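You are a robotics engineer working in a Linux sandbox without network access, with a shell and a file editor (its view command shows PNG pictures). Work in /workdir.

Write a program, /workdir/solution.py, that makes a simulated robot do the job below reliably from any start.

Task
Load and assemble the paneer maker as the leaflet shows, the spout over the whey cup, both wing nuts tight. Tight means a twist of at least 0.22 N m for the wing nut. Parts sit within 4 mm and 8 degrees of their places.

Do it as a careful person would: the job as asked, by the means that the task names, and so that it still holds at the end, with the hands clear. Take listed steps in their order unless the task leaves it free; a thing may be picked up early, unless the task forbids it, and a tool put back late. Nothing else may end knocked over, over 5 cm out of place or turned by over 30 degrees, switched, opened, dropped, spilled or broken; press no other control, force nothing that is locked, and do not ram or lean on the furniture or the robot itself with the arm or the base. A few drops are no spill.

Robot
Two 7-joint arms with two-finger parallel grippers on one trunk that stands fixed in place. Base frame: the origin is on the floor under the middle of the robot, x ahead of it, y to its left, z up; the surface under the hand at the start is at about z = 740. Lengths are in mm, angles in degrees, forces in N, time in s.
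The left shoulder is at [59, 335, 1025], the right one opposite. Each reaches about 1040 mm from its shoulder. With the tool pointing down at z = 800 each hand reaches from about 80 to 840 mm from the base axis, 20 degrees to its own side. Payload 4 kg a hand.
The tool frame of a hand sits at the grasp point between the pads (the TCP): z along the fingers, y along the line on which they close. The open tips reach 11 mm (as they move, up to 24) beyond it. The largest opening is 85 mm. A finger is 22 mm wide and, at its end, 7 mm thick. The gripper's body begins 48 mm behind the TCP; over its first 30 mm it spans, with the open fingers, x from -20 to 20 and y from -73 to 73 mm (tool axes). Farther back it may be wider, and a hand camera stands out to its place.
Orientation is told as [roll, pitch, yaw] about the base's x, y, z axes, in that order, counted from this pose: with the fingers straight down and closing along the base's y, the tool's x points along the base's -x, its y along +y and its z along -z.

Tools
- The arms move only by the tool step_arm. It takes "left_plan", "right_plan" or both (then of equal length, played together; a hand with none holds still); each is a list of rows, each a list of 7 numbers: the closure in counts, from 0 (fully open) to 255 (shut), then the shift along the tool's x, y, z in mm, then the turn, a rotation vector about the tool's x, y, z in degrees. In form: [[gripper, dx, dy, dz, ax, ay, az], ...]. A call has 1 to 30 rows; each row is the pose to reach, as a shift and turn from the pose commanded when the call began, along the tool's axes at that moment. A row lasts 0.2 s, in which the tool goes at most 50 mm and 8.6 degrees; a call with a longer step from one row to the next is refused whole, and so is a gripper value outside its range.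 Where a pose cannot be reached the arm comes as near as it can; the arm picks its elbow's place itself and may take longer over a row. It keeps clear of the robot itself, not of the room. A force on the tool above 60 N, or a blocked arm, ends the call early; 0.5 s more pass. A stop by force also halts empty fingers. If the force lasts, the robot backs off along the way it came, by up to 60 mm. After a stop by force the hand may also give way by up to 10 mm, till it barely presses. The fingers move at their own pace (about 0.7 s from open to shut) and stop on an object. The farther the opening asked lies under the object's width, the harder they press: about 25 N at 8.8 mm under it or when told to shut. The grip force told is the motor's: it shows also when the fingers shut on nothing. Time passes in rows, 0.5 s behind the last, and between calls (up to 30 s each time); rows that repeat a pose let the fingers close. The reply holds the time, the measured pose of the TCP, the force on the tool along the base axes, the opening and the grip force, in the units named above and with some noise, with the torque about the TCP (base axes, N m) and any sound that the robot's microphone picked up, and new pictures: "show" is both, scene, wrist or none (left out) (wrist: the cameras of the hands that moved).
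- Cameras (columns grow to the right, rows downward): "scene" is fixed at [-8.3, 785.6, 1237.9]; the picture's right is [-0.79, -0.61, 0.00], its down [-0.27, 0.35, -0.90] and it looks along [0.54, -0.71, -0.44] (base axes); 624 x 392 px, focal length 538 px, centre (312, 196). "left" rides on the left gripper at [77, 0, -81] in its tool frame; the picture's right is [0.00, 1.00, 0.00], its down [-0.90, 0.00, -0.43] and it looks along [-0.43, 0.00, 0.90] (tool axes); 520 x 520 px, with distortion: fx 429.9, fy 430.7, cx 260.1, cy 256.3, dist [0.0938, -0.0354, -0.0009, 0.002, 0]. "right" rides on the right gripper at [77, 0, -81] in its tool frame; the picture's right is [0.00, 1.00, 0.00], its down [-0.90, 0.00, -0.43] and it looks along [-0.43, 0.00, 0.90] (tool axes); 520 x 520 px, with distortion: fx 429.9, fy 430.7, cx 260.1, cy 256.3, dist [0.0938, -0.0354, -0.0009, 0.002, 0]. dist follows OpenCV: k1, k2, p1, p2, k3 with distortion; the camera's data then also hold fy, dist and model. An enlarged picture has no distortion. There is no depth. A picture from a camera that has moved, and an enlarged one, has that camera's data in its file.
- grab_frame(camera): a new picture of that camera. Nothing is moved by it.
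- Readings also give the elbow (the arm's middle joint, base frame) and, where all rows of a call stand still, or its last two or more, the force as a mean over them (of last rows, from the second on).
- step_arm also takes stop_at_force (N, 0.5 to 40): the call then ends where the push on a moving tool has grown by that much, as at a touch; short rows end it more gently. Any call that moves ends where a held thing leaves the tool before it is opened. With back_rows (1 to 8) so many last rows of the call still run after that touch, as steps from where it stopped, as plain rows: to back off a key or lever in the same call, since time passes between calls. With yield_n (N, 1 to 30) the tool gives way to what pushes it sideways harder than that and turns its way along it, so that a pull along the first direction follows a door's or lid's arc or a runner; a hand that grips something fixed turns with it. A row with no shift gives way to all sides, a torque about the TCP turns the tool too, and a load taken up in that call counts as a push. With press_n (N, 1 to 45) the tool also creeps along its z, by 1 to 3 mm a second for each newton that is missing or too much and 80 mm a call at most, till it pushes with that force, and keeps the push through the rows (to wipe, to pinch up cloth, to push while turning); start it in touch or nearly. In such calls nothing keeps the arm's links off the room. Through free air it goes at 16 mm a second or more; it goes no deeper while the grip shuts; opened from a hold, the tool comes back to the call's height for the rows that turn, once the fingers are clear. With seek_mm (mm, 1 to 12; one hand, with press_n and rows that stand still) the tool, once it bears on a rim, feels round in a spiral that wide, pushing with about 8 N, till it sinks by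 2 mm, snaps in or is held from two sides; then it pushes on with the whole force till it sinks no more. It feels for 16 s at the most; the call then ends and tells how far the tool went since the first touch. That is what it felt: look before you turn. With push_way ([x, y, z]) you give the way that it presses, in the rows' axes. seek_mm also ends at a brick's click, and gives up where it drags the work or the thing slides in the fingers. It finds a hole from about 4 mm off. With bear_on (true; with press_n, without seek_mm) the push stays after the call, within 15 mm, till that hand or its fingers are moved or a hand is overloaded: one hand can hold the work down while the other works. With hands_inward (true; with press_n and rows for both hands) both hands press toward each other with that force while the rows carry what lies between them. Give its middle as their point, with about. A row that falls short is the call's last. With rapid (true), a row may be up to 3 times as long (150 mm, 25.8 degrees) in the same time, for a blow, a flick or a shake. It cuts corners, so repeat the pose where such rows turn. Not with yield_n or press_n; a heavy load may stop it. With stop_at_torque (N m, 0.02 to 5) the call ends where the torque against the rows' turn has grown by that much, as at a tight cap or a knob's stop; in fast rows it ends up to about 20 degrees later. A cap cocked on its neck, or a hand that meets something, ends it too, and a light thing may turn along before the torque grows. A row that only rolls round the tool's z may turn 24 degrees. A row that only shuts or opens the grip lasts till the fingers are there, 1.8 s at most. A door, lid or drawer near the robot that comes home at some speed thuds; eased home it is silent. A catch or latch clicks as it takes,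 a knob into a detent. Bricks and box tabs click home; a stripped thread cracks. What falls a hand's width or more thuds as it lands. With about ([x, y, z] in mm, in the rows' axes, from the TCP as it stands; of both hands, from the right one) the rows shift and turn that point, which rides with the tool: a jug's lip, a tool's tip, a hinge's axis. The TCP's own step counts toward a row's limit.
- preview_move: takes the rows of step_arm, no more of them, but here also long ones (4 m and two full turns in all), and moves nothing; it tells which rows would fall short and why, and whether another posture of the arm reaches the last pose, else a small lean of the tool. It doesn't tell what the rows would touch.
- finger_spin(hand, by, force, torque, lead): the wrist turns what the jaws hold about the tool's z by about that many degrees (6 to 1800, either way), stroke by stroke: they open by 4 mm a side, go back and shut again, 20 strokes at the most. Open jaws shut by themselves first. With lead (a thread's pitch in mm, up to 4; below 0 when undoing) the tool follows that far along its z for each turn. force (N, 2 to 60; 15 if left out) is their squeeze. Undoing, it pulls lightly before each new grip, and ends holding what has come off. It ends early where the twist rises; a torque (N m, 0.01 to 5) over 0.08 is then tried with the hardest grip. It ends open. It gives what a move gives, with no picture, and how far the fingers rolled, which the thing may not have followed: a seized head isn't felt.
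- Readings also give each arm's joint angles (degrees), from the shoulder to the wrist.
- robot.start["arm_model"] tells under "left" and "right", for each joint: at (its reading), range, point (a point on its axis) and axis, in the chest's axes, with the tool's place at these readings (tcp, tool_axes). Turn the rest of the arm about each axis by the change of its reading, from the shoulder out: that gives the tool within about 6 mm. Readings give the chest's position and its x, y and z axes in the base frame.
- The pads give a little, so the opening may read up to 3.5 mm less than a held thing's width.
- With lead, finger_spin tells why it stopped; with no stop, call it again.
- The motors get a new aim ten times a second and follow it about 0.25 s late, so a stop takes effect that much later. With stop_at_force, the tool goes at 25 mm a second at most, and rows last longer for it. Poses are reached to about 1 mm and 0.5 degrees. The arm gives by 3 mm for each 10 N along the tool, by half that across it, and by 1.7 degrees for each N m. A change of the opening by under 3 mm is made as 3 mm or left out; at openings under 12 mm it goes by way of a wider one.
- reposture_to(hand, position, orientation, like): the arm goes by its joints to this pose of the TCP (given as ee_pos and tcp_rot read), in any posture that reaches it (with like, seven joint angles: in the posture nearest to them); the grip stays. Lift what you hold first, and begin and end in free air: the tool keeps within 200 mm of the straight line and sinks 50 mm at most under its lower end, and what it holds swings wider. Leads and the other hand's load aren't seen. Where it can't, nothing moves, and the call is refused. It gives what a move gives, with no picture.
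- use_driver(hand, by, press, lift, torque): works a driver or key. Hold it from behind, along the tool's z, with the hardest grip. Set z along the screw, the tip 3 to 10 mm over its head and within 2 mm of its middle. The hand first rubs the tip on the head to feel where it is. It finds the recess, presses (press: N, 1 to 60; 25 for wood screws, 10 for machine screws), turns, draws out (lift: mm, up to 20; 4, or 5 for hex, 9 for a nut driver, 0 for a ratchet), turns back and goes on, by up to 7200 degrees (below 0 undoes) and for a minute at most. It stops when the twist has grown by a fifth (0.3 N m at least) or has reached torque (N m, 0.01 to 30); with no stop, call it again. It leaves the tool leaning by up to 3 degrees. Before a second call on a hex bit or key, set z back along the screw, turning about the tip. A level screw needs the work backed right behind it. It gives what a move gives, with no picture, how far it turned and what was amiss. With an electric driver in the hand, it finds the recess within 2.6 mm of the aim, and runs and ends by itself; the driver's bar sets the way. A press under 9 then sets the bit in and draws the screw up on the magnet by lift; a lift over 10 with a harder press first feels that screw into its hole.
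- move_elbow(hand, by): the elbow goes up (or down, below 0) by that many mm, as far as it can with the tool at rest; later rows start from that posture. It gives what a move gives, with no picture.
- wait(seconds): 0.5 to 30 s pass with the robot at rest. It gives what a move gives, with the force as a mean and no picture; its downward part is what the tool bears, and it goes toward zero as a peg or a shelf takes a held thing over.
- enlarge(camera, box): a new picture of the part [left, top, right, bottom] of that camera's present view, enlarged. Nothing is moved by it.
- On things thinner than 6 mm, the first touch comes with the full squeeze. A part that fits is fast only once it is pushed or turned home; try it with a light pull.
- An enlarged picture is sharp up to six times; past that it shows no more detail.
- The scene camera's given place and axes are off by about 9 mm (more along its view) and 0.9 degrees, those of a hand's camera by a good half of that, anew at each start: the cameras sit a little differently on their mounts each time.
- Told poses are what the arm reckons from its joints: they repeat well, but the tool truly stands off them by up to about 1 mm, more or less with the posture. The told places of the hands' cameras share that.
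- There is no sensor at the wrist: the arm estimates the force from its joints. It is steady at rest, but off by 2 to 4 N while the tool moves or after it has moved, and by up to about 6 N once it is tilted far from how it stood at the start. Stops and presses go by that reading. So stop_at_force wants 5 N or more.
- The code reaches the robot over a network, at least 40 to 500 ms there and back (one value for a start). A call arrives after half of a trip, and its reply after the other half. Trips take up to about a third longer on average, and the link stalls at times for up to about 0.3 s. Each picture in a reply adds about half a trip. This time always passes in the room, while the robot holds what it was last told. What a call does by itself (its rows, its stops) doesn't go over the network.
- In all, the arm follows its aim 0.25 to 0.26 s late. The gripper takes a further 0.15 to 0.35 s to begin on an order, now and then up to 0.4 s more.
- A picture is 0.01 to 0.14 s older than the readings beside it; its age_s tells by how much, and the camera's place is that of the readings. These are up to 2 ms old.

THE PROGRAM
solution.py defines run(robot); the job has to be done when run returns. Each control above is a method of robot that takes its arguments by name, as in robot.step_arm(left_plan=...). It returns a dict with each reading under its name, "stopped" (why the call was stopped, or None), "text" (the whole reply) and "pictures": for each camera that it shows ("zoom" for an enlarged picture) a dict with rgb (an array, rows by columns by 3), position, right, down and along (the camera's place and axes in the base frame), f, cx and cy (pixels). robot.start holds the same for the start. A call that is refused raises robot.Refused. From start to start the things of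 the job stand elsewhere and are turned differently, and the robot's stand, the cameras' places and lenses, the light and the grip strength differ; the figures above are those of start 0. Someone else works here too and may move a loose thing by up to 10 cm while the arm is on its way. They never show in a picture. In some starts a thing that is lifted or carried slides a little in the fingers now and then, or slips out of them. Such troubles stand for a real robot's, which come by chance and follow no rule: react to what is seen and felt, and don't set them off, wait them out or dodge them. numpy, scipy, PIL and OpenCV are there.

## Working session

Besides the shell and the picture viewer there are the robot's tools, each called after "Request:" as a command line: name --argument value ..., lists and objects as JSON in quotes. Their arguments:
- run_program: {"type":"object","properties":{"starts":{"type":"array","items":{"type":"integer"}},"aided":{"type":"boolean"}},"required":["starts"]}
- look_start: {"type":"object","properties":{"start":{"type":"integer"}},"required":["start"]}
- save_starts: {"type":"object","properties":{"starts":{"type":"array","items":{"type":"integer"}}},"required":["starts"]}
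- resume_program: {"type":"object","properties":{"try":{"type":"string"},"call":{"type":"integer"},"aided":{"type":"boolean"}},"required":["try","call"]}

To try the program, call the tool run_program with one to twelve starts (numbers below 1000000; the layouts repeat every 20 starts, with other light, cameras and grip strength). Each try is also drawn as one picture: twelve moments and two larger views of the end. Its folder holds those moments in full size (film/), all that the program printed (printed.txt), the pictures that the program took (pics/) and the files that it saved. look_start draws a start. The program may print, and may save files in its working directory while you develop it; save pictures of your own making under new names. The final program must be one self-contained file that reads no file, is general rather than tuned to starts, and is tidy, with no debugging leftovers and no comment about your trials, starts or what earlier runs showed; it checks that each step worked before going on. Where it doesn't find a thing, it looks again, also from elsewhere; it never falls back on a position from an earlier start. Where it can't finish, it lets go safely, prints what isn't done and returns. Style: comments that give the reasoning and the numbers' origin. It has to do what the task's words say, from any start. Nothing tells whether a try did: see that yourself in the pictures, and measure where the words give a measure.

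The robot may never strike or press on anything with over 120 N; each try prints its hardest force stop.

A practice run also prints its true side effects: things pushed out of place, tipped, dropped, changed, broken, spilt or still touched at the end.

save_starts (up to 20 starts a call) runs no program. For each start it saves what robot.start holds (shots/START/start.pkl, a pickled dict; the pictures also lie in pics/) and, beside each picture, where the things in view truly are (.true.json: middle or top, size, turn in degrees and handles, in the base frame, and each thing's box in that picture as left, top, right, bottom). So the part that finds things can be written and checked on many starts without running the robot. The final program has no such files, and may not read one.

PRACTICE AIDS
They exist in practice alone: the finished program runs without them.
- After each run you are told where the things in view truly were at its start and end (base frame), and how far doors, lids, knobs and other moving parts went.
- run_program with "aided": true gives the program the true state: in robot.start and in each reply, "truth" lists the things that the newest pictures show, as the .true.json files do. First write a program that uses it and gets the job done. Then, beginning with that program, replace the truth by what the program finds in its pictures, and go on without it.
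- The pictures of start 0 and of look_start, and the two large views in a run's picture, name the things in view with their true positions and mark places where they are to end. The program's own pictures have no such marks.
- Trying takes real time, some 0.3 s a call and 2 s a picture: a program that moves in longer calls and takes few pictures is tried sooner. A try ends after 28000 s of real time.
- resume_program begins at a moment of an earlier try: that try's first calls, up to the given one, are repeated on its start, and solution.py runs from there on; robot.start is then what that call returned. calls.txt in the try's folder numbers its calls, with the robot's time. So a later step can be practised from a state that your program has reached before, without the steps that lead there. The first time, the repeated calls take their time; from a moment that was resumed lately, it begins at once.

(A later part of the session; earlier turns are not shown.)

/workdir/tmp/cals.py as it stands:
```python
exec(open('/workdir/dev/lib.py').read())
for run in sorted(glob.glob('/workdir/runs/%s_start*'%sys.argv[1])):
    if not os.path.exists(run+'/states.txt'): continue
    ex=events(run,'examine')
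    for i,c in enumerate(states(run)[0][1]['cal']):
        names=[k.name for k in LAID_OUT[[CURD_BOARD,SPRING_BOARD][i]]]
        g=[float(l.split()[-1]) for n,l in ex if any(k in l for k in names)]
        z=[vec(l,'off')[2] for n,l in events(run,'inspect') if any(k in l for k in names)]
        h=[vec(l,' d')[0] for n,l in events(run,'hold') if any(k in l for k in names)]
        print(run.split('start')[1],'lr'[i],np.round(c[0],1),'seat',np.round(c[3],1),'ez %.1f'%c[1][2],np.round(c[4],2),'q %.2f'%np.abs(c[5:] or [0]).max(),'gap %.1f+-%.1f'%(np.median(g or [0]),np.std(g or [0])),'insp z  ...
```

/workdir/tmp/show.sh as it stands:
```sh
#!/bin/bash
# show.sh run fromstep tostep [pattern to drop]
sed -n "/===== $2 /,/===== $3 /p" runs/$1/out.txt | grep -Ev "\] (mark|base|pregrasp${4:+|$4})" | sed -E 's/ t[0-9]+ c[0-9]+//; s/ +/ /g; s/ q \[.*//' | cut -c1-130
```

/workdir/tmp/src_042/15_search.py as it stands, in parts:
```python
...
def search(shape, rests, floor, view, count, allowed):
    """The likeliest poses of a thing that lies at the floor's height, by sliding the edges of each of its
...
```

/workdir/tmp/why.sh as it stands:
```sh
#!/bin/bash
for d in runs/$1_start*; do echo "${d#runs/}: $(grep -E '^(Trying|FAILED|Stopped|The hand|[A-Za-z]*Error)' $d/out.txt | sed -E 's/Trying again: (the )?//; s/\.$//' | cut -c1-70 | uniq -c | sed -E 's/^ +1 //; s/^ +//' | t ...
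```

Request:
run_program --starts '[212,220,221,222,224,226,228,229,230,231,233,235]'

```text
start 212: the program ran to its end; ended at 1635 s after 575 calls; force stops 0; side effects: none; picture: runs/043_start212/film.png
truly, at the start (base frame, mm): paneer maker base middle [687.0, -13.0, 846.0], turned -87.0 degrees; drip dish middle [816.0, 376.0, 758.0], turned -142.0 degrees; whey cup middle [729.0, -380.0, 762.0], turned 9.0 degrees; drain disc middle [567.0, 397.0, 754.0], turned 92.0 degrees; cake of curd middle [679.0, 351.0, 758.0], turned -99.0 degrees; drain disc middle [550.0, 255.0, 754.0], turned 53.0 degrees; cake of curd middle [670.0, 152.0, 758.0], turned -124.0 degrees; cheese hoop middle [691.0, 234.0, 781.0], turned 167.0 degrees; follower middle [528.0, 146.0, 763.0], turned 148.0 degrees; press bar middle [784.0, -240.0, 757.0], turned 69.0 degrees; spring seat middle [513.0, -401.0, 744.0], turned -43.0 degrees; press spring middle [642.0, -303.0, 765.0], turned -74.0 degrees; thick washer middle [664.0, -221.0, 752.0], turned 55.0 degrees; spring seat middle [518.0, -256.0, 750.0], turned -71.0 degrees; press spring middle [622.0, -266.0, 765.0], turned -58.0 degrees; thick washer middle [604.0, -219.0, 752.0], turned 66.0 degrees
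truly, at the end (base frame, mm): paneer maker base middle [687.0, -13.0, 846.0], turned -87.0 degrees; drip dish middle [701.0, -12.0, 798.0], turned -87.0 degrees; whey cup middle [629.0, -16.0, 774.0], turned 38.0 degrees; drain disc middle [711.0, -12.0, 822.0], turned 96.0 degrees; cake of curd middle [712.0, -10.0, 810.0], turned -131.0 degrees; drain disc middle [712.0, -11.0, 798.0], turned 82.0 degrees; cake of curd middle [711.0, -12.0, 834.0], turned 120.0 degrees; cheese hoop middle [711.0, -11.0, 825.0], turned 132.0 degrees; follower middle [711.0, -11.0, 860.0], turned 177.0 degrees; press bar middle [712.0, -11.0, 886.0], turned 93.0 degrees; spring seat middle [716.0, -92.0, 897.0], turned 131.0 degrees; press spring middle [716.0, -92.0, 916.0], turned -31.0 degrees; thick washer middle [691.0, -40.0, 805.0], turned -38.0 degrees; thick washer middle [716.0, -91.0, 933.0], turned 40.0 degrees; wing nut middle [599.0, -332.0, 758.0], turned 99.0 degrees; wing nut middle [587.0, -403.0, 760.0], turned -90.0 degrees
20 retries; Stopped, as the thick washer could not be fitted. Not done: fitting a thick washer, fitting a wing nut, fitting a wing nut, tightening a wing nut, tig

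start 220: the program ran to its end; ended at 1907 s after 986 calls; force stops 0; side effects: none; picture: runs/043_start220/film.png
truly, at the start (base frame, mm): paneer maker base middle [468.0, 32.0, 846.0], turned 169.0 degrees; drip dish middle [606.0, 411.0, 759.0], turned -40.0 degrees; whey cup middle [344.0, -166.0, 762.0], turned 71.0 degrees; drain disc middle [378.0, 370.0, 754.0], turned 103.0 degrees; cake of curd middle [474.0, 343.0, 758.0], turned -72.0 degrees; drain disc middle [474.0, 450.0, 754.0], turned -84.0 degrees; cake of curd middle [369.0, 217.0, 758.0], turned 9.0 degrees; cheese hoop middle [561.0, 238.0, 781.0], turned 23.0 degrees; follower middle [451.0, 232.0, 768.0], turned 13.0 degrees; press bar middle [580.0, -236.0, 757.0], turned -76.0 degrees; spring seat middle [319.0, -354.0, 750.0], turned 89.0 degrees; press spring middle [399.0, -175.0, 765.0], turned 130.0 degrees; thick washer middle [477.0, -172.0, 752.0], turned 149.0 degrees; spring seat middle [464.0, -231.0, 754.0], turned -19.0 degrees; press spring middle [512.0, -289.0, 765.0], turned 164.0 degrees; thick washer middle [510.0, -348.0, 752.0], turned -173.0 degrees
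truly, at the end (base frame, mm): paneer maker base middle [468.0, 32.0, 846.0], turned 170.0 degrees; drip dish middle [466.0, 18.0, 798.0], turned 169.0 degrees; whey cup middle [479.0, 88.0, 774.0], turned -56.0 degrees; drain disc middle [464.0, 7.0, 798.0], turned 22.0 degrees; cake of curd middle [464.0, 7.0, 834.0], turned -118.0 degrees; drain disc middle [465.0, 7.0, 822.0], turned -142.0 degrees; cake of curd middle [465.0, 7.0, 810.0], turned 62.0 degrees; cheese hoop middle [465.0, 7.0, 825.0], turned -6.0 degrees; follower middle [464.0, 8.0, 860.0], turned -11.0 degrees; press bar middle [464.0, 8.0, 886.0], turned -11.0 degrees; spring seat middle [542.0, -7.0, 897.0], turned 36.0 degrees; press spring middle [384.0, 23.0, 916.0], turned 100.0 degrees; thick washer middle [385.0, 21.0, 933.0], turned -162.0 degrees; spring seat middle [385.0, 22.0, 897.0], turned 27.0 degrees; press spring middle [543.0, -8.0, 916.0], turned -175.0 degrees; thick washer middle [543.0, -7.0, 933.0], turned -138.0 degrees
8 retries; The paneer maker is loaded and assembled, and both wing nuts are tight.

start 221: the program ran to its end; ended at 1479 s after 840 calls; force stops 0; side effects: none; picture: runs/043_start221/film.png
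truly, at the start (base frame, mm): paneer maker base middle [418.0, 60.0, 846.0], turned 1.0 degrees; drip dish middle [595.0, 480.0, 756.0], turned 167.0 degrees; whey cup middle [314.0, -235.0, 759.0], turned 173.0 degrees; drain disc middle [322.0, 485.0, 751.0], turned -46.0 degrees; cake of curd middle [422.0, 456.0, 758.0], turned -154.0 degrees; drain disc middle [365.0, 356.0, 754.0], turned -95.0 degrees; cake of curd middle [326.0, 270.0, 758.0], turned 175.0 degrees; cheese hoop middle [593.0, 268.0, 781.0], turned 122.0 degrees; follower middle [437.0, 268.0, 768.0], turned 151.0 degrees; press bar middle [562.0, -210.0, 757.0], turned -90.0 degrees; spring seat middle [405.0, -129.0, 754.0], turned -76.0 degrees; press spring middle [630.0, -167.0, 748.0], turned 104.0 degrees; thick washer middle [502.0, -177.0, 752.0], turned 11.0 degrees; spring seat middle [437.0, -292.0, 754.0], turned -35.0 degrees; press spring middle [338.0, -163.0, 765.0], turned 47.0 degrees; thick washer middle [377.0, -261.0, 752.0], turned -70.0 degrees
truly, at the end (base frame, mm): paneer maker base middle [418.0, 60.0, 846.0], turned 1.0 degrees; drip dish middle [417.0, 74.0, 798.0], turned 0.0 degrees; drain disc middle [419.0, 85.0, 822.0], turned -120.0 degrees; cake of curd middle [418.0, 85.0, 834.0], turned 141.0 degrees; drain disc middle [418.0, 85.0, 798.0], turned -176.0 degrees; cake of curd middle [419.0, 85.0, 810.0], turned 57.0 degrees; cheese hoop middle [418.0, 85.0, 825.0], turned 90.0 degrees; follower middle [418.0, 86.0, 860.0], turned 120.0 degrees; press bar middle [417.0, 85.0, 886.0], turned 1.0 degrees; spring seat middle [338.0, 85.0, 897.0], turned -136.0 degrees; press spring middle [338.0, 85.0, 916.0], turned 36.0 degrees; thick washer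 middle [497.0, 87.0, 933.0], turned 35.0 degrees; spring seat middle [498.0, 86.0, 897.0], turned -82.0 degrees; press spring middle [498.0, 86.0, 916.0], turned -37.0 degrees; thick washer middle [338.0, 85.0, 933.0], turned -115.0 degrees; wing nut middle [498.0, 86.0, 946.0], turned 168.0 degrees
0 retries; The paneer maker is loaded and assembled, and both wing nuts are tight.

start 222: the program ran to its end; ended at 1620 s after 801 calls; force stops 0; side effects: none; picture: runs/043_start222/film.png
truly, at the start (base frame, mm): paneer maker base middle [491.0, -82.0, 846.0], turned 2.0 degrees; drip dish middle [622.0, 322.0, 758.0], turned -65.0 degrees; whey cup middle [507.0, -430.0, 762.0], turned -90.0 degrees; drain disc middle [397.0, 340.0, 754.0], turned -130.0 degrees; cake of curd middle [500.0, 229.0, 758.0], turned -174.0 degrees; drain disc middle [427.0, 207.0, 754.0], turned 77.0 degrees; cake of curd middle [675.0, 137.0, 754.0], turned -8.0 degrees; cheese hoop middle [587.0, 125.0, 781.0], turned -4.0 degrees; follower middle [489.0, 124.0, 768.0], turned 151.0 degrees; press bar middle [612.0, -360.0, 757.0], turned -90.0 degrees; spring seat middle [392.0, -453.0, 754.0], turned 161.0 degrees; press spring middle [449.0, -445.0, 765.0], turned -125.0 degrees; thick washer middle [394.0, -311.0, 752.0], turned 164.0 degrees; spring seat middle [437.0, -320.0, 754.0], turned -90.0 degrees; press spring middle [524.0, -368.0, 765.0], turned -169.0 degrees; thick washer middle [542.0, -330.0, 752.0], turned -90.0 degrees
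truly, at the end (base frame, mm): paneer maker base middle [491.0, -82.0, 846.0], turned 2.0 degrees; drip dish middle [491.0, -68.0, 798.0], turned 2.0 degrees; whey cup middle [492.0, -140.0, 774.0], turned -6.0 degrees; cake of curd middle [490.0, -57.0, 810.0], turned -111.0 degrees; drain disc middle [489.0, -56.0, 798.0], turned 35.0 degrees; cake of curd middle [490.0, -56.0, 834.0], turned 110.0 degrees; cheese hoop middle [489.0, -56.0, 825.0], turned -29.0 degrees; follower middle [489.0, -55.0, 860.0], turned 138.0 degrees; press bar middle [489.0, -56.0, 886.0], turned 2.0 degrees; spring seat middle [411.0, -59.0, 897.0], turned 180.0 degrees; press spring middle [410.0, -59.0, 916.0], turned -73.0 degrees; thick washer middle [410.0, -60.0, 933.0], turned -148.0 degrees; spring seat middle [570.0, -54.0, 897.0], turned -63.0 degrees; thick washer middle [570.0, -55.0, 933.0], turned -68.0 degrees; wing nut middle [410.0, -59.0, 946.0], turned 100.0 degrees; wing nut middle [570.0, -55.0, 946.0], turned 161.0 degrees
0 retries; The paneer maker is loaded and assembled, and both wing nuts are tight.

start 224: the program ran to its end; ended at 1904 s after 888 calls; force stops 0; side effects: none; picture: runs/043_start224/film.png
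truly, at the start (base frame, mm): paneer maker base middle [645.0, 73.0, 846.0], turned -1.0 degrees; drip dish middle [815.0, 496.0, 758.0], turned -8.0 degrees; whey cup middle [638.0, -278.0, 762.0], turned -171.0 degrees; drain disc middle [773.0, 246.0, 751.0], turned -45.0 degrees; cake of curd middle [669.0, 465.0, 758.0], turned -90.0 degrees; drain disc middle [557.0, 375.0, 754.0], turned -94.0 degrees; cake of curd middle [533.0, 247.0, 754.0], turned 24.0 degrees; cheese hoop middle [756.0, 379.0, 781.0], turned -113.0 degrees; follower middle [591.0, 486.0, 768.0], turned -142.0 degrees; press bar middle [798.0, -241.0, 757.0], turned 86.0 degrees; spring seat middle [724.0, -266.0, 754.0], turned -55.0 degrees; press spring middle [567.0, -125.0, 765.0], turned -90.0 degrees; thick washer middle [567.0, -248.0, 752.0], turned -132.0 degrees; spring seat middle [701.0, -173.0, 754.0], turned 167.0 degrees; press spring middle [539.0, -162.0, 765.0], turned 102.0 degrees; thick washer middle [701.0, -120.0, 752.0], turned 91.0 degrees
truly, at the end (base frame, mm): paneer maker base middle [643.0, 73.0, 846.0], turned -1.0 degrees; drip dish middle [644.0, 87.0, 798.0], turned -1.0 degrees; whey cup middle [641.0, 15.0, 774.0], turned -110.0 degrees; drain disc middle [645.0, 98.0, 822.0], turned -21.0 degrees; cake of curd middle [644.0, 97.0, 810.0], turned -162.0 degrees; drain disc middle [645.0, 98.0, 798.0], turned 139.0 degrees; cake of curd middle [646.0, 99.0, 834.0], turned 34.0 degrees; cheese hoop middle [645.0, 98.0, 825.0], turned -145.0 degrees; follower middle [645.0, 98.0, 860.0], turned 172.0 degrees; press bar middle [644.0, 99.0, 886.0], turned -1.0 degrees; spring seat middle [564.0, 100.0, 897.0], turned 153.0 degrees; press spring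 middle [724.0, 97.0, 916.0], turned -64.0 degrees; thick washer middle [724.0, 96.0, 933.0], turned -57.0 degrees; spring seat middle [724.0, 96.0, 897.0], turned 142.0 degrees; press spring middle [564.0, 100.0, 916.0], turned -72.0 degrees; thick washer middle [564.0, 99.0, 933.0], turned 82.0 degrees
0 retries; The paneer maker is loaded and assembled, and both wing nuts are tight.

start 226: the program ran to its end; ended at 1832 s after 941 calls; force stops 0; side effects: none; picture: runs/043_start226/film.png
truly, at the start (base frame, mm): paneer maker base middle [693.0, -137.0, 846.0], turned 16.0 degrees; drip dish middle [740.0, 309.0, 758.0], turned -171.0 degrees; whey cup middle [697.0, -496.0, 762.0], turned -88.0 degrees; drain disc middle [824.0, 165.0, 750.0], turned -165.0 degrees; cake of curd middle [637.0, 311.0, 755.0], turned 80.0 degrees; drain disc middle [563.0, 165.0, 754.0], turned -85.0 degrees; cake of curd middle [669.0, 63.0, 758.0], turned -3.0 degrees; cheese hoop middle [812.0, 58.0, 777.0], turned -109.0 degrees; follower middle [516.0, 64.0, 764.0], turned 164.0 degrees; press bar middle [790.0, -470.0, 757.0], turned 89.0 degrees; spring seat middle [724.0, -351.0, 754.0], turned 82.0 degrees; press spring middle [651.0, -449.0, 765.0], turned 64.0 degrees; thick washer middle [657.0, -362.0, 752.0], turned -178.0 degrees; spring seat middle [714.0, -411.0, 754.0], turned 12.0 degrees; press spring middle [508.0, -434.0, 748.0], turned -82.0 degrees; thick washer middle [576.0, -334.0, 752.0], turned -4.0 degrees
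truly, at the end (base frame, mm): paneer maker base middle [693.0, -137.0, 846.0], turned 16.0 degrees; drip dish middle [689.0, -123.0, 798.0], turned 17.0 degrees; whey cup middle [708.0, -192.0, 774.0], turned -101.0 degrees; drain disc middle [687.0, -112.0, 798.0], turned 154.0 degrees; cake of curd middle [686.0, -111.0, 834.0], turned -3.0 degrees; drain disc middle [686.0, -112.0, 822.0], turned -80.0 degrees; cake of curd middle [687.0, -113.0, 810.0], turned 72.0 degrees; cheese hoop middle [686.0, -111.0, 825.0], turned -162.0 degrees; follower middle [686.0, -111.0, 860.0], turned -52.0 degrees; press bar middle [686.0, -113.0, 886.0], turned -164.0 degrees; spring seat middle [763.0, -91.0, 897.0], turned 82.0 degrees; press spring middle [609.0, -135.0, 916.0], turned 89.0 degrees; thick washer middle [763.0, -91.0, 933.0], turned 149.0 degrees; spring seat middle [609.0, -135.0, 897.0], turned 38.0 degrees; press spring middle [763.0, -90.0, 916.0], turned 59.0 degrees; thick washer middle [609.0, -135.0, 933.0], turned 63.0 degrees
0 retries; The paneer maker is loaded and assembled, and both wing nuts are tight.

start 228: the program ran to its end; ended at 1751 s after 922 calls; force stops 0; side effects: none; picture: runs/043_start228/film.png
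truly, at the start (base frame, mm): paneer maker base middle [427.0, -3.0, 846.0], turned -11.0 degrees; drip dish middle [609.0, 386.0, 758.0], turned -92.0 degrees; whey cup middle [457.0, -330.0, 762.0], turned -90.0 degrees; drain disc middle [334.0, 264.0, 754.0], turned -177.0 degrees; cake of curd middle [373.0, 458.0, 758.0], turned 83.0 degrees; drain disc middle [336.0, 350.0, 753.0], turned -141.0 degrees; cake of curd middle [580.0, 297.0, 758.0], turned 89.0 degrees; cheese hoop middle [456.0, 457.0, 781.0], turned -16.0 degrees; follower middle [411.0, 217.0, 768.0], turned 50.0 degrees; press bar middle [519.0, -355.0, 757.0], turned -92.0 degrees; spring seat middle [454.0, -187.0, 754.0], turned -1.0 degrees; press spring middle [331.0, -183.0, 765.0], turned 159.0 degrees; thick washer middle [598.0, -186.0, 752.0], turned 116.0 degrees; spring seat middle [520.0, -180.0, 754.0], turned -150.0 degrees; press spring middle [623.0, -312.0, 748.0], turned -95.0 degrees; thick washer middle [394.0, -208.0, 752.0], turned -24.0 degrees
truly, at the end (base frame, mm): paneer maker base middle [429.0, -3.0, 846.0], turned -11.0 degrees; drip dish middle [432.0, 11.0, 798.0], turned -10.0 degrees; whey cup middle [418.0, -59.0, 774.0], turned -19.0 degrees; cake of curd middle [436.0, 22.0, 810.0], turned 23.0 degrees; cheese hoop middle [435.0, 22.0, 825.0], turned -68.0 degrees; follower middle [435.0, 23.0, 860.0], turned 27.0 degrees; press bar middle [434.0, 21.0, 886.0], turned -10.0 degrees; spring seat middle [512.0, 7.0, 897.0], turned 11.0 degrees; thick washer middle [355.0, 36.0, 933.0], turned -120.0 degrees; spring seat middle [355.0, 36.0, 897.0], turned -108.0 degrees; press spring middle [355.0, 36.0, 916.0], turned 107.0 degrees; wing nut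 middle [355.0, 36.0, 946.0], turned -179.0 degrees; spring board middle [467.0, -260.0, 751.0], turned -90.0 degrees; curd board middle [477.0, 330.0, 745.0], turned -95.0 degrees
6 retries; The paneer maker is loaded and assembled, and both wing nuts are tight.

start 229: the program ran to its end; ended at 1532 s after 837 calls; force stops 0; side effects: none; picture: runs/043_start229/film.png
truly, at the start (base frame, mm): paneer maker base middle [526.0, -88.0, 846.0], turned -177.0 degrees; drip dish middle [666.0, 347.0, 757.0], turned -150.0 degrees; whey cup middle [499.0, -389.0, 762.0], turned -177.0 degrees; drain disc middle [518.0, 105.0, 754.0], turned 139.0 degrees; cake of curd middle [497.0, 300.0, 758.0], turned -90.0 degrees; drain disc middle [417.0, 218.0, 754.0], turned -90.0 degrees; cake of curd middle [567.0, 226.0, 758.0], turned 79.0 degrees; cheese hoop middle [632.0, 118.0, 781.0], turned -118.0 degrees; follower middle [401.0, 105.0, 768.0], turned 170.0 degrees; press bar middle [614.0, -360.0, 757.0], turned -90.0 degrees; spring seat middle [475.0, -323.0, 754.0], turned -147.0 degrees; press spring middle [523.0, -267.0, 765.0], turned 116.0 degrees; thick washer middle [380.0, -341.0, 752.0], turned -180.0 degrees; spring seat middle [566.0, -372.0, 754.0], turned 10.0 degrees; press spring middle [366.0, -419.0, 755.0], turned 121.0 degrees; thick washer middle [520.0, -328.0, 752.0], turned -13.0 degrees
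truly, at the end (base frame, mm): paneer maker base middle [526.0, -88.0, 846.0], turned -177.0 degrees; drip dish middle [527.0, -101.0, 798.0], turned -178.0 degrees; whey cup middle [522.0, -30.0, 774.0], turned -120.0 degrees; drain disc middle [527.0, -112.0, 822.0], turned 122.0 degrees; cake of curd middle [527.0, -113.0, 810.0], turned 148.0 degrees; drain disc middle [528.0, -112.0, 798.0], turned -119.0 degrees; cake of curd middle [528.0, -112.0, 834.0], turned 46.0 degrees; cheese hoop middle [527.0, -111.0, 825.0], turned -135.0 degrees; follower middle [527.0, -111.0, 860.0], turned 156.0 degrees; press bar middle [528.0, -113.0, 886.0], turned -177.0 degrees; spring seat middle [448.0, -117.0, 897.0], turned -122.0 degrees; press spring middle [607.0, -108.0, 916.0], turned 139.0 degrees; thick washer middle [607.0, -108.0, 933.0], turned -79.0 degrees; spring seat middle [608.0, -108.0, 897.0], turned 35.0 degrees; press spring middle [447.0, -117.0, 916.0], turned 163.0 degrees; thick washer middle [448.0, -117.0, 933.0], turned 1.0 degrees
1 retries; The paneer maker is loaded and assembled, and both wing nuts are tight.

start 230: the program ran to its end; ended at 1653 s after 879 calls; force stops 0; side effects: none; picture: runs/043_start230/film.png
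truly, at the start (base frame, mm): paneer maker base middle [595.0, -44.0, 846.0], turned -18.0 degrees; drip dish middle [737.0, 305.0, 758.0], turned -96.0 degrees; whey cup middle [607.0, -380.0, 762.0], turned -90.0 degrees; drain disc middle [484.0, 399.0, 750.0], turned 135.0 degrees; cake of curd middle [615.0, 412.0, 755.0], turned 48.0 degrees; drain disc middle [491.0, 307.0, 754.0], turned 157.0 degrees; cake of curd middle [598.0, 277.0, 758.0], turned -102.0 degrees; cheese hoop middle [731.0, 192.0, 781.0], turned -178.0 degrees; follower middle [517.0, 228.0, 768.0], turned -101.0 degrees; press bar middle [712.0, -310.0, 757.0], turned -90.0 degrees; spring seat middle [761.0, -262.0, 752.0], turned -179.0 degrees; press spring middle [544.0, -223.0, 765.0], turned 55.0 degrees; thick washer middle [458.0, -279.0, 742.0], turned 172.0 degrees; spring seat middle [562.0, -318.0, 754.0], turned -160.0 degrees; press spring middle [644.0, -314.0, 765.0], turned -80.0 degrees; thick washer middle [655.0, -241.0, 752.0], turned 13.0 degrees
truly, at the end (base frame, mm): paneer maker base middle [595.0, -44.0, 846.0], turned -18.0 degrees; drip dish middle [599.0, -31.0, 798.0], turned -19.0 degrees; whey cup middle [577.0, -100.0, 774.0], turned -37.0 degrees; drain disc middle [602.0, -21.0, 822.0], turned 64.0 degrees; cake of curd middle [602.0, -20.0, 810.0], turned -56.0 degrees; drain disc middle [602.0, -21.0, 798.0], turned 117.0 degrees; cake of curd middle [603.0, -21.0, 834.0], turned -145.0 degrees; cheese hoop middle [603.0, -21.0, 825.0], turned 146.0 degrees; follower middle [603.0, -22.0, 860.0], turned -135.0 degrees; press bar middle [603.0, -20.0, 886.0], turned 162.0 degrees; spring seat middle [527.0, 5.0, 897.0], turned -78.0 degrees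; press spring middle [527.0, 5.0, 916.0], turned 73.0 degrees; thick washer middle [527.0, 4.0, 933.0], turned -170.0 degrees; spring seat middle [679.0, -46.0, 897.0], turned 82.0 degrees; press spring middle [679.0, -45.0, 916.0], turned -60.0 degrees; wing nut middle [527.0, 5.0, 946.0], turned -37.0 degrees
3 retries; The paneer maker is loaded and assembled, and both wing nuts are tight.

start 231: the program ran to its end; ended at 1671 s after 871 calls; force stops 0; side effects: none; picture: runs/043_start231/film.png
truly, at the start (base frame, mm): paneer maker base middle [552.0, 2.0, 846.0], turned 155.0 degrees; drip dish middle [671.0, 330.0, 756.0], turned -153.0 degrees; whey cup middle [515.0, -341.0, 762.0], turned 8.0 degrees; drain disc middle [508.0, 376.0, 754.0], turned -154.0 degrees; cake of curd middle [372.0, 258.0, 757.0], turned -101.0 degrees; drain disc middle [369.0, 154.0, 753.0], turned -11.0 degrees; cake of curd middle [497.0, 275.0, 758.0], turned -92.0 degrees; cheese hoop middle [601.0, 187.0, 781.0], turned -106.0 degrees; follower middle [455.0, 195.0, 768.0], turned -92.0 degrees; press bar middle [612.0, -310.0, 757.0], turned -90.0 degrees; spring seat middle [480.0, -266.0, 754.0], turned 68.0 degrees; press spring middle [386.0, -400.0, 765.0], turned -86.0 degrees; thick washer middle [425.0, -262.0, 752.0], turned -178.0 degrees; spring seat middle [656.0, -380.0, 754.0], turned 9.0 degrees; press spring middle [362.0, -296.0, 755.0], turned 19.0 degrees; thick washer middle [506.0, -225.0, 752.0], turned 91.0 degrees
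truly, at the end (base frame, mm): paneer maker base middle [552.0, 2.0, 846.0], turned 155.0 degrees; drip dish middle [547.0, -12.0, 798.0], turned 154.0 degrees; whey cup middle [576.0, 54.0, 774.0], turned 42.0 degrees; drain disc middle [543.0, -22.0, 822.0], turned 150.0 degrees; cake of curd middle [543.0, -21.0, 810.0], turned -74.0 degrees; cheese hoop middle [543.0, -22.0, 825.0], turned -149.0 degrees; follower middle [543.0, -22.0, 860.0], turned -124.0 degrees; press bar middle [543.0, -21.0, 886.0], turned 156.0 degrees; spring seat middle [470.0, 12.0, 897.0], turned 99.0 degrees; press spring middle [615.0, -54.0, 916.0], turned -93.0 degrees; thick washer middle [470.0, 12.0, 933.0], turned 176.0 degrees; spring seat middle [615.0, -54.0, 897.0], turned 39.0 degrees; press spring middle [469.0, 12.0, 916.0], turned 2.0 degrees; thick washer middle [614.0, -54.0, 933.0], turned 106.0 degrees; wing nut middle [615.0, -54.0, 946.0], turned 160.0 degrees; wing nut middle [469.0, 12.0, 946.0], turned 178.0 degrees
3 retries; The paneer maker is loaded and assembled, and both wing nuts are tight.

start 233: the program ran to its end; ended at 1494 s after 836 calls; force stops 0; side effects: none; picture: runs/043_start233/film.png
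truly, at the start (base frame, mm): paneer maker base middle [541.0, -29.0, 846.0], turned 69.0 degrees; drip dish middle [597.0, 368.0, 758.0], turned -59.0 degrees; whey cup middle [557.0, -380.0, 762.0], turned -90.0 degrees; drain disc middle [435.0, 366.0, 752.0], turned -2.0 degrees; cake of curd middle [577.0, 255.0, 758.0], turned -91.0 degrees; drain disc middle [430.0, 292.0, 752.0], turned -168.0 degrees; cake of curd middle [556.0, 164.0, 758.0], turned 153.0 degrees; cheese hoop middle [664.0, 209.0, 781.0], turned -161.0 degrees; follower middle [415.0, 209.0, 764.0], turned 110.0 degrees; press bar middle [686.0, -360.0, 757.0], turned 85.0 degrees; spring seat middle [409.0, -243.0, 744.0], turned -100.0 degrees; press spring middle [505.0, -222.0, 765.0], turned -144.0 degrees; thick washer middle [508.0, -339.0, 752.0], turned 125.0 degrees; spring seat middle [444.0, -384.0, 754.0], turned -21.0 degrees; press spring middle [523.0, -293.0, 765.0], turned -44.0 degrees; thick washer middle [611.0, -395.0, 752.0], turned -40.0 degrees
truly, at the end (base frame, mm): paneer maker base middle [541.0, -29.0, 846.0], turned 69.0 degrees; drip dish middle [527.0, -24.0, 798.0], turned 69.0 degrees; whey cup middle [596.0, -50.0, 774.0], turned -60.0 degrees; drain disc middle [518.0, -21.0, 798.0], turned -15.0 degrees; cake of curd middle [518.0, -21.0, 810.0], turned -63.0 degrees; drain disc middle [517.0, -21.0, 822.0], turned -159.0 degrees; cake of curd middle [517.0, -21.0, 834.0], turned 117.0 degrees; cheese hoop middle [518.0, -21.0, 825.0], turned 152.0 degrees; follower middle [518.0, -21.0, 860.0], turned 157.0 degrees; press bar middle [517.0, -20.0, 886.0], turned 69.0 degrees; spring seat middle [489.0, -95.0, 897.0], turned -67.0 degrees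; press spring middle [489.0, -96.0, 916.0], turned -127.0 degrees; thick washer middle [545.0, 54.0, 933.0], turned 165.0 degrees; spring seat middle [546.0, 55.0, 897.0], turned 16.0 degrees; press spring middle [545.0, 55.0, 916.0], turned -54.0 degrees; thick washer middle [490.0, -95.0, 933.0], turned -4.0 degrees
0 retries; The paneer maker is loaded and assembled, and both wing nuts are tight.

start 235: the program ran to its end; ended at 368 s after 176 calls; force stops 0; side effects: none; picture: runs/043_start235/film.png
truly, at the start (base frame, mm): paneer maker base middle [597.0, 6.0, 846.0], turned -15.0 degrees; drip dish middle [707.0, 342.0, 758.0], turned -94.0 degrees; whey cup middle [589.0, -381.0, 762.0], turned 166.0 degrees; drain disc middle [469.0, 406.0, 754.0], turned -29.0 degrees; cake of curd middle [564.0, 410.0, 758.0], turned 126.0 degrees; drain disc middle [433.0, 209.0, 754.0], turned -31.0 degrees; cake of curd middle [545.0, 294.0, 758.0], turned -92.0 degrees; cheese hoop middle [666.0, 234.0, 781.0], turned -96.0 degrees; follower middle [538.0, 221.0, 768.0], turned 107.0 degrees; press bar middle [709.0, -389.0, 757.0], turned 127.0 degrees; spring seat middle [505.0, -233.0, 754.0], turned -38.0 degrees; press spring middle [549.0, -244.0, 765.0], turned 159.0 degrees; thick washer middle [617.0, -227.0, 752.0], turned 122.0 degrees; spring seat middle [540.0, -310.0, 754.0], turned 105.0 degrees; press spring middle [516.0, -364.0, 765.0], turned 72.0 degrees; thick washer middle [589.0, -274.0, 752.0], turned -88.0 degrees
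truly, at the end (base frame, mm): paneer maker base middle [597.0, 6.0, 846.0], turned -15.0 degrees; drip dish middle [707.0, 342.0, 758.0], turned -94.0 degrees; whey cup middle [573.0, -370.0, 762.0], turned 168.0 degrees; drain disc middle [469.0, 406.0, 754.0], turned -29.0 degrees; cake of curd middle [564.0, 410.0, 758.0], turned 126.0 degrees; drain disc middle [433.0, 209.0, 754.0], turned -31.0 degrees; cake of curd middle [545.0, 294.0, 758.0], turned -92.0 degrees; cheese hoop middle [666.0, 234.0, 781.0], turned -96.0 degrees; follower middle [538.0, 221.0, 768.0], turned 107.0 degrees; press bar middle [709.0, -389.0, 757.0], turned 127.0 degrees; spring seat middle [505.0, -233.0, 754.0], turned -38.0 degrees; press spring middle [549.0, -244.0, 765.0], turned 159.0 degrees; thick washer middle [617.0, -227.0, 752.0], turned 122.0 degrees; spring seat middle [540.0, -310.0, 754.0], turned 105.0 degrees; press spring middle [516.0, -364.0, 765.0], turned 72.0 degrees; thick washer middle [589.0, -274.0, 752.0], turned -88.0 degrees
18 retries; Stopped, as the whey cup could not be fitted. Not done: fitting a whey cup, fitting a drip dish, fitting a drain disc, fitting a cake of curd, fitting
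```

```bash
cd /workdir; export OMP_NUM_THREADS=1 OPENBLAS_NUM_THREADS=1; cp -r src tmp/src_043; tmp/why.sh 043 | cut -c1-420; python3 tmp/slips.py 043; python3 tmp/cals.py 043 | grep ^235; sed -E 's/ t[0-9]+ c[0-9]+//; s/ +/ /g; s/ q \[.*//' runs/043_start235/out.txt | cut -c1-130 | head -48
```

```text
043_start212: thick washer is not in the fingers;19 there is no way to take the thick washer;Stopped, as the thick washer could not be fitted. Not done: fitting a ;
043_start220: spring seat is not in the fingers;7 spring seat is not where it seemed to be;
043_start221: 
043_start222: 
043_start224: 
043_start226: 
043_start228: cheese hoop is not in the fingers;cheese hoop is no longer where it was;thick washer is not in the fingers;2 thick washer is no longer where it was;wing nut is not in the fingers;
043_start229: cake of curd is not in the fingers;
043_start230: drain disc is no longer where it was;drain disc is not where it seemed to be;wing nut is not in the fingers;
043_start231: drain disc is no longer where it was;drain disc is not where it seemed to be;wing nut does not go into its place;
043_start233: 
043_start235: whey cup is no longer where it was;17 there is no way to take the whey cup;Stopped, as the whey cup could not be fitted. Not done: fitting a whey;
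043_start212 #6 curd slid -0/5°; #7 hoop slid 2/-0°; #15 washer LOST +5s z976 w22.8
043_start220 #10 seat LOST +2s z809 w25.6; #12 seat slid 2/1°
043_start221 #2 dish slid 2/-1°; #4 curd LOST +1s z799 w47.5; #4 curd slid 2/2°
043_start222 
043_start224 #6 curd slid -1/4°; #9 bar slid -2/4°
043_start226 #4 curd LOST +1s z780 w45.6; #4 curd slid 7/-15°; #6 curd LOST +10s z858 w47.6; #11 seat slid 2/1°; #18 nut slid 2/-10°
043_start228 #7 hoop LOST +4s z900 w60.8; #16 washer LOST +5s z955 w21.7; #20 nut LOST +4s z889 w39.1; #22 nut slid -1/4°
043_start229 #4 curd LOST +1s z795 w45.6
043_start230 #2 dish slid 1/-0°; #9 bar slid 4/-4°; #18 nut LOST +5s z890 w18.0
043_start231 #16 nut slid -4/10°
043_start233 #4 curd LOST +6s z975 w47.2; #9 bar slid 9/1°; #10 seat slid 3/1°
043_start235 
{'cup': '0/11', 'dish': '0/11', 'disc': '0/22', 'curd': '5/23', 'hoop': '1/12', 'follower': '0/11', 'bar': '0/11', 'seat': '1/23', 'spring': '0/22', 'washer': '2/23', 'nut': '2/41'}
235 l [ 0.2 -0.6  0.4] seat [ 0.   0.4 -0.4] ez 2.4 [ 0.01 -0.05] q 0.03 gap 0.0+-0.0 insp z 0.0 hold x 0.0
235 r [-0.3 -1.  -1. ] seat [-0.   0.3 -0.3] ez -3.2 [-0.   -0.05] q 0.04 gap 0.8+-0.3 insp z 0.0 hold x 0.0
[58] fixture base s=0.53 [596.9 5.9 846. ] tilt 0 base s=0.51 [596.1 6.2 846. ] tilt 0
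[58] fixture curd board s=0.42 [566.8 298.1 745. ] tilt 0 curd board s=0.24 [514. 299.6 745. ] tilt 0
[58] fixture spring board s=0.43 [ 564.3 -305.7 751. ] tilt 0 spring board s=0.24 [232. 1.5 751. ] tilt 0
[62] survey [567. 298. 745.]
 drain disc s=0.85 [433.2 209.3 753.8] tilt 0 gap -0.4
 drain disc s=0.82 [468.9 406. 754.2] tilt 1 gap -0.2
 cake of curd s=0.69 [563.8 409.7 757.4] tilt 3 gap -1.6
 cake of curd s=0.65 [544.6 294.6 755.8] tilt 7 gap -4.9
 cheese hoop s=0.60 [665.8 234.6 780.5] tilt 0 gap -0.7
 follower s=0.55 [538.5 221.1 768.2] tilt 3 gap -1.0
 drip dish s=0.51 [706.3 342.6 757. ] tilt 10 gap -1.6
[75] survey [ 564. -306. 751.]
 press spring s=0.68 [ 516.1 -363.9 764.7] tilt 6 gap -1.1
 press spring s=0.67 [ 549.4 -244. 763.7] tilt 5 gap -2.0
 thick washer s=0.67 [ 588.2 -273.6 752.2] tilt 7 gap -1.6
 spring seat s=0.61 [ 539.3 -309.5 753.7] tilt 2 gap -0.7
 spring seat s=0.58 [ 504.9 -232.7 753.9] tilt 2 gap -0.6
 thick washer s=0.57 [ 616.4 -226.9 750.5] tilt 9 gap -3.7
 whey cup s=0.56 [ 588.8 -379.7 762.2] tilt 1 gap -0.2
 press bar s=0.51 [ 708.5 -389.2 755.5] tilt 12 gap -2.6
 wing nut s=0.49 [ 436.5 -396.3 757.9] tilt 91 gap -0.2
 wing nut s=0.32 [ 418.2 -269.8 748.3] tilt 88 gap -0.4
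[75] step ===== 0 whey cup
[79] base right s=0.60 [596.34 6.52 740. ] moved [-0.68 0.48 -0. ] -0.11
[79] mark s=0.65 moved [-0.03 -0.25 -0.07] at [ 0.04 -58.25 19.93]
[79] mark s=0.56 moved [ 0.16 0.08 -0.51] at [ 0.14 25.12 49.49]
[83] examine whey cup s=0.64 [ 589.2 -380.1 762. ] tilt 0 moved [ 0.39 -0.43 -0.24] gap -0.2
[83] plan right cost 0.1 direct H [-0. 0. 32.8] lean 0 tilts 0 0 sweep 6.0
[86] pregrasp s=0.02 [-0.27 -0.2 0. ]
Trying again: the whey cup is no longer where it was.
[91] examine whey cup s=0.54 [ 560.6 -370.9 762.5] tilt 180 moved [-28.59 9.2 0.51] gap 0.3
[91] plan right cost 0.0 DRAG [10. 0. 0.] tilt 0
[101] examine whey cup s=0.52 [ 566.5 -370.8 762.5] tilt 180 moved [-4.07 0.16 -0.03] gap 0.2
[101] plan right cost 0.0 DRAG [10. 0. 0.] tilt 0
[111] examine whey cup s=0.58 [ 572.9 -370.1 763.2] tilt 180 moved [-3.61 0.71 0.7 ] gap 0.9
Trying again: there is no way to take the whey cup.
[115] examine whey cup s=0.51 [ 572.7 -370. 762.9] tilt 180 moved [-0.23 0.08 -0.28] gap 0.7
Trying again: there is no way to take the whey cup.
[119] examine whey cup s=0.52 [ 572.8 -370. 763.1] tilt 180 moved [ 0.09 -0.05 0.18] gap 0.8
Trying again: there is no way to take the whey cup.
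[123] examine whey cup s=0.55 [ 572.6 -370. 762.8] tilt 180 moved [-0.13 0.06 -0.34] gap 0.5
Trying again: there is no way to take the whey cup.
[127] examine whey cup s=0.54 [ 572.8 -370. 763. ] tilt 180 moved [ 0.13 -0.04 0.25] gap 0.8
Trying again: there is no way to take the whey cup.
[131] examine whey cup s=0.54 [ 572.8 -369.9 762.8] tilt 180 moved [-0. 0.11 -0.2 ] gap 0.6
Trying again: there is no way to take the whey cup.
[135] examine whey cup s=0.56 [ 572.6 -370.1 763. ] tilt 180 moved [-0.15 -0.17 0.14] gap 0.7
Trying again: there is no way to take the whey cup.
```

```bash
cd /workdir && cat > tmp/ck.py <<'EOF'
import re,glob,sys
for d in sorted(sum((glob.glob('/workdir/runs/'+a+'*') for a in sys.argv[1:]),[])):
    C={}
    for l in open(d+'/calls_full.txt'):
        m=re.search(r"^## (\d+) .*_plan': \(\d+, \[(\d+).*gripper_width: ([\d.]+).*gripper_force: ([-\d.]+)",l)
        if m: C[int(m[1])]=(m[2],float(m[3]),float(m[4]),'held thing' in l)
    out=[]
    for l in open(d+'/out.txt'):
        m=re.search(r'examine (.*?) s=.*tilt (\d+)',l)
        if m: kind,tilt=m[1],m[2]
        m=re.search(r'^\[(\d+) .*grip left',l)
        if m and 'curd' in kind:
            n=int(m[1]);s='t%s w%.1f'%(tilt,C[n][1])
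            for i in sorted(x for x in C if x>=n):
                if C[i][0]!=C[n][0]: break
                s+=' %.1f%s'%(C[i][2],'!'*C[i][3])
            out.append(s)
    print(d.split('start')[1],' | '.join(out))
EOF
python3 tmp/ck.py 042 043; tmp/show.sh 043_start220 9 10 | grep -v Trying | head -40
```

```text
134 t0 w47.9 2.6 0.1! 0.0 | t0 w47.6 2.3 2.0 2.2 2.1 2.0 1.9 | t0 w47.6 2.7 1.9 1.9 2.0 2.4 1.7
175 t0 w47.2 2.3 1.9 1.4 1.3 2.3 1.9 | t0 w47.6 1.8 1.5 1.8 1.8 2.1
203 t0 w46.7 2.3 2.1 2.0 1.8 1.8 2.2 | t14 w47.7 2.6 1.8 1.7 1.8 1.6 1.9
205 t0 w47.2 2.5 1.5 2.0 1.7 2.0 1.8 | t3 w46.7 2.1 1.4 1.4 2.1 1.7 2.0
207 t0 w47.5 2.6 2.3 2.1 2.5 2.6 2.1 | t15 w47.2 3.1 2.7 2.6 2.9 2.1 2.7
212 
216 t4 w47.3 2.1 1.9 2.2 1.8 1.7 | t3 w47.3 2.1 2.5 1.6 1.7 1.6 1.7
217 t0 w47.1 3.0 2.6 2.9 2.5 3.0 2.2 | t14 w47.1 3.2 2.9 3.3 2.5 2.7 3.1
218 t0 w47.1 6.2! 0.0! 0.0 | t0 w43.7 15.7 8.0! 0.0! 0.1 | t2 w46.5 2.3 1.7 2.3 1.5 2.6 | t0 w47.1 1.9 2.1 2.3 2.1 1.9 2.7
219 t17 w47.7 1.8! 2.3 2.3 2.1 1.9 2.1 | t0 w47.2 2.5 1.6 1.9 2.4 1.7
212 t0 w47.2 2.6 2.0 2.1 2.2 2.0 1.8 | t3 w47.2 1.9 1.9 1.8 2.1 1.8 1.4
220 t0 w47.2 3.0 3.0 2.9 2.8 2.9 | t0 w47.2 2.7 2.2 2.2 1.9 2.6
221 t0 w47.5 1.8 1.3! 1.5 2.0 1.7 2.4 | t4 w47.5 3.1 2.7 2.5 2.1 3.2
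222 t0 w46.4 3.5 2.2 2.0 2.1 2.6 | t15 w47.2 1.9 1.5 2.3 1.6 1.5 1.3
224 t0 w47.1 2.0 1.6 1.7 1.7 2.0 1.3 | t11 w47.6 2.3 1.7 2.0 2.2 2.4
226 t0 w45.6 19.4 6.1! 2.1 1.8 1.5 2.0 | t15 w47.6 2.7 2.6 2.7 2.5 1.5! 1.8 2.0 1.8 1.2 1.6
228 t0 w47.1 2.3 2.1 2.1 2.1 2.4 | t0 w47.1 2.1 1.3 2.1 1.9 1.9 1.5
229 t0 w45.6 9.3 0.0! 0.0 | t0 w47.2 2.4 2.0 2.0 1.9 1.2 2.1 | t0 w43.5 2.9 2.4 2.9 2.8 2.8
230 t20 w47.3 2.1 2.9 2.2 2.6 1.8 2.5 | t0 w46.9 3.2 2.8 3.0 2.7 2.8
231 t0 w44.4 4.9 4.8 5.0 4.8 4.7 | t23 w47.2 2.2 3.1 2.5 2.9 2.0 2.9 2.4
233 t0 w47.2 2.1 1.7 2.4! 2.1 1.9 1.6 2.3 | t2 w47.2 2.4 2.5 2.3 2.6 2.2
235 
[306] step ===== 9 spring seat
[310] examine spring seat s=0.79 [ 465.1 -230.5 753. ] tilt 0 moved [-0.11 0.07 0.42] gap -1.0
[310] plan right cost 1.6 direct H [-0. 0. 25.31] lean 0 tilts 0 0 sweep 6.0
[315] grip left 0.0 w 25.6 g 30.2 miss [-0.09 0.11 0.09] F [ 0.6 1.4 -0.4]
[329] survey [ 465. -230. 788.]
 spring seat s=0.44 [357.9 -30.3 773.1] tilt 93 gap 0.0
 spring seat s=0.42 [ 465.3 -230.8 753.9] tilt 2 gap -0.6
[333] examine spring seat s=0.19 [351.1 -26.3 766.7] tilt 80 moved [-6.78 4.07 -6.45] gap -2.2
[345] survey [358. -30. 773.]
 spring seat s=0.42 [ 465.3 -230.8 753.9] tilt 2 gap -0.6
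 spring seat s=0.35 [493.9 48.1 802.3] tilt 91 gap -1.4
[349] examine spring seat s=0.20 [494.3 46.8 797. ] tilt 88 moved [ 0.31 -1.33 -5.37] gap -6.0
[361] survey [494. 48. 802.]
 spring seat s=0.42 [ 465.3 -230.8 753.9] tilt 2 gap -0.6
 spring seat s=0.41 [523.3 -0.8 803.4] tilt 37 gap -0.6
[366] examine spring seat s=0.01 [507.6 3. 800.6] tilt 50 moved [-15.61 3.8 -2.75] gap -1.9
[370] examine spring seat s=0.72 [ 465.3 -231.2 753.5] tilt 0 moved [ 0.01 -0.49 -0.43] gap -0.5
[370] plan right cost 1.6 direct H [-0. 0. 25.31] lean 0 tilts 0 0 sweep 6.0
[375] grip left 0.0 w 24.1 g 26.0 miss [ 0.55 -0.1 -0.39] F [-0.3 1.7 0.3]
[380] hold spring seat s=0.63 d [-1.9 0.29 -0.03] r [ 0.02 0.61 -0. ]
[380] goal s= 0.73 d(tool) [-0.63 0.14 -0.72]
[382] lower (0, 0) left 57.6 of 60.0 miss [-0.15 0.53 57.85] F [-0.3 4. -1. ] stopped in row 9 (
[385] lower (-1, 0) left 0.0 of 60.0 miss [-0.6 -1.41 1.34] F [0.8 2.1 2.5] 
[394] inspect spring seat s=0.60 off [1.08 0.23 1.01] tilt 0.0
[394] step ===== 10 spring seat
```

```bash
cd /workdir && for a in 042_start218 043_start226 043_start229; do sed -n "/===== 3 /,/===== 4 /p" runs/$a/out.txt | grep -Ev "\] (mark|base|goal|step)" | sed -E 's/ t[0-9]+ c[0-9]+//; s/ +/ /g; s/ q \[.*//' | cut -c1-120|head -16; echo; done; cat tmp/row.py
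```

```text
[177] examine cake of curd s=0.57 [642.6 272.5 757.4] tilt 0 moved [0.45 0.3 0.55] gap -0.3
[177] plan left cost 0.8 direct H [-1.69 0. 24.43] lean 10 tilts 10 10 sweep 6.0
[180] pregrasp s=0.82 [ 0.03 -0.09 -0.02]
[182] grip left 0.0 w 47.1 g 6.2 miss [ 0.3 -0.14 -0.02] F [-0.5 2.5 2.1]
Trying again: the cake of curd is not in the fingers.
[188] survey [642. 273. 788.]
 cake of curd s=0.71 [651.8 190.8 757.1] tilt 2 gap -1.7
 cake of curd s=0.37 [641.8 272.9 756.6] tilt 1 gap -1.6
[192] examine cake of curd s=0.55 [652. 190.9 757.3] tilt 0 moved [0.22 0.12 0.19] gap -0.4
[192] plan left cost 0.8 direct H [-1.69 0. 24.43] lean 10 tilts 10 10 sweep 6.0
[195] pregrasp s=0.84 [ 0.16 0.12 -0.01]
[197] grip left 0.0 w 43.7 g 15.7 miss [-0.77 -0.11 0.98] F [ 1.2 -1.3 2.8]
Trying again: the cake of curd is not in the fingers.
[204] survey [652. 191. 854.]
 cake of curd s=0.42 [641.6 273. 756. ] tilt 4 gap -3.5
 cake of curd s=0.41 [651.8 189.9 757. ] tilt 2 gap -1.4

[158] examine cake of curd s=0.67 [668.8 63.1 757. ] tilt 0 moved [0. 0.11 1.16] gap -0.7
[158] plan right cost 0.6 direct H [-1.69 0. 24.43] lean 10 tilts 10 10 sweep 6.0
[167] examine cake of curd s=0.63 [669.5 63.6 757.6] tilt 0 moved [0.7 0.49 0.54] gap -0.2
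[167] plan right cost 0.6 direct H [-1.69 0. 24.43] lean 10 tilts 10 10 sweep 6.0
[170] pregrasp s=0.72 [ 0.1 0.2 -0.03]
[172] grip left 0.0 w 45.6 g 19.4 miss [-0.21 0.08 -0.05] F [ 0. -1.6 0.9]
[175] hold cake of curd s=0.60 d [-0.67 0.05 6.77] r [ -0.05 -15.16 0.53]
[177] hold cake of curd s=0.49 d [-0.06 -0. -0.01] r [-0. 0.09 0. ]
[179] lower (0, 0) left 0.0 of 4 miss [0.27 0.38 0.61] F [ 1.2 -3.2 1.8] 
[188] inspect cake of curd s=0.57 off [ 0.8 -0.96 -0.15] tilt 0.0

[160] examine cake of curd s=0.66 [566.7 225.7 757.8] tilt 0 moved [ 0.38 -0.31 0.79] gap 0.1
[160] plan left cost 0.4 direct H [-0. 0. 24.57] lean 0 tilts 0 0 sweep 6.0
[163] pregrasp s=0.61 [ 0.12 0.04 -0.03]
[165] grip left 0.0 w 45.6 g 9.3 miss [0.51 0.35 0.94] F [ 0.8 -0.8 4.4]
Trying again: the cake of curd is not in the fingers.
[171] survey [567. 225. 777.]
 cake of curd s=0.72 [496.7 300.2 756.8] tilt 3 gap -2.5
 cake of curd s=0.36 [566.1 226. 756.7] tilt 4 gap -3.0
[175] examine cake of curd s=0.54 [496.6 300. 757.7] tilt 0 moved [-0.06 -0.23 0.93] gap -0.1
[175] plan left cost 0.6 direct H [-0. 0. 24.57] lean 0 tilts 0 0 sweep 6.0
[178] pregrasp s=0.62 [ 0.38 -0.17 -0.01]
[180] grip left 0.0 w 47.2 g 2.4 miss [ 0.4 -0.24 -0.19] F [-0.1 0.4 4.6]
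[184] hold cake of curd s=0.52 d [-0.24 0.07 0.02] r [-0.02 1.42 -0.02]
[186] lower (0, 0) left 0.0 of 4 miss [-0.07 -0.51 0.23] F [ 0.4 -1.4 2.8] 
[195] inspect cake of curd s=0.62 off [0.1 0.51 0.47] tilt 0.0

import sys,cv2,numpy as np,glob
H,W=int(sys.argv[1]),int(sys.argv[2]);rows=[[]]
for a in sys.argv[3:]:
    r,n,*w=a.split(':');f=sorted(glob.glob('/workdir/runs/%s/d%04d_%s*.jpg'%(r.replace('_','_start'),int(n),w[0] if w else '')))[-1];i=cv2.imread(f);i=cv2.resize(i,(round(i.shape[1]*H/i.shape[0]),H),interpolation=cv2.INTER_AREA)[:,:W]
    if sum(x.shape[1] for x in rows[-1])+i.shape[1]>W: rows.append([])
    rows[-1].append(i)
cv2.imwrite('/workdir/tmp/m.png',np.vstack([cv2.copyMakeBorder(np.hstack(r),0,0,0,W-sum(x.shape[1] for x in r),0) for r in rows]))
```

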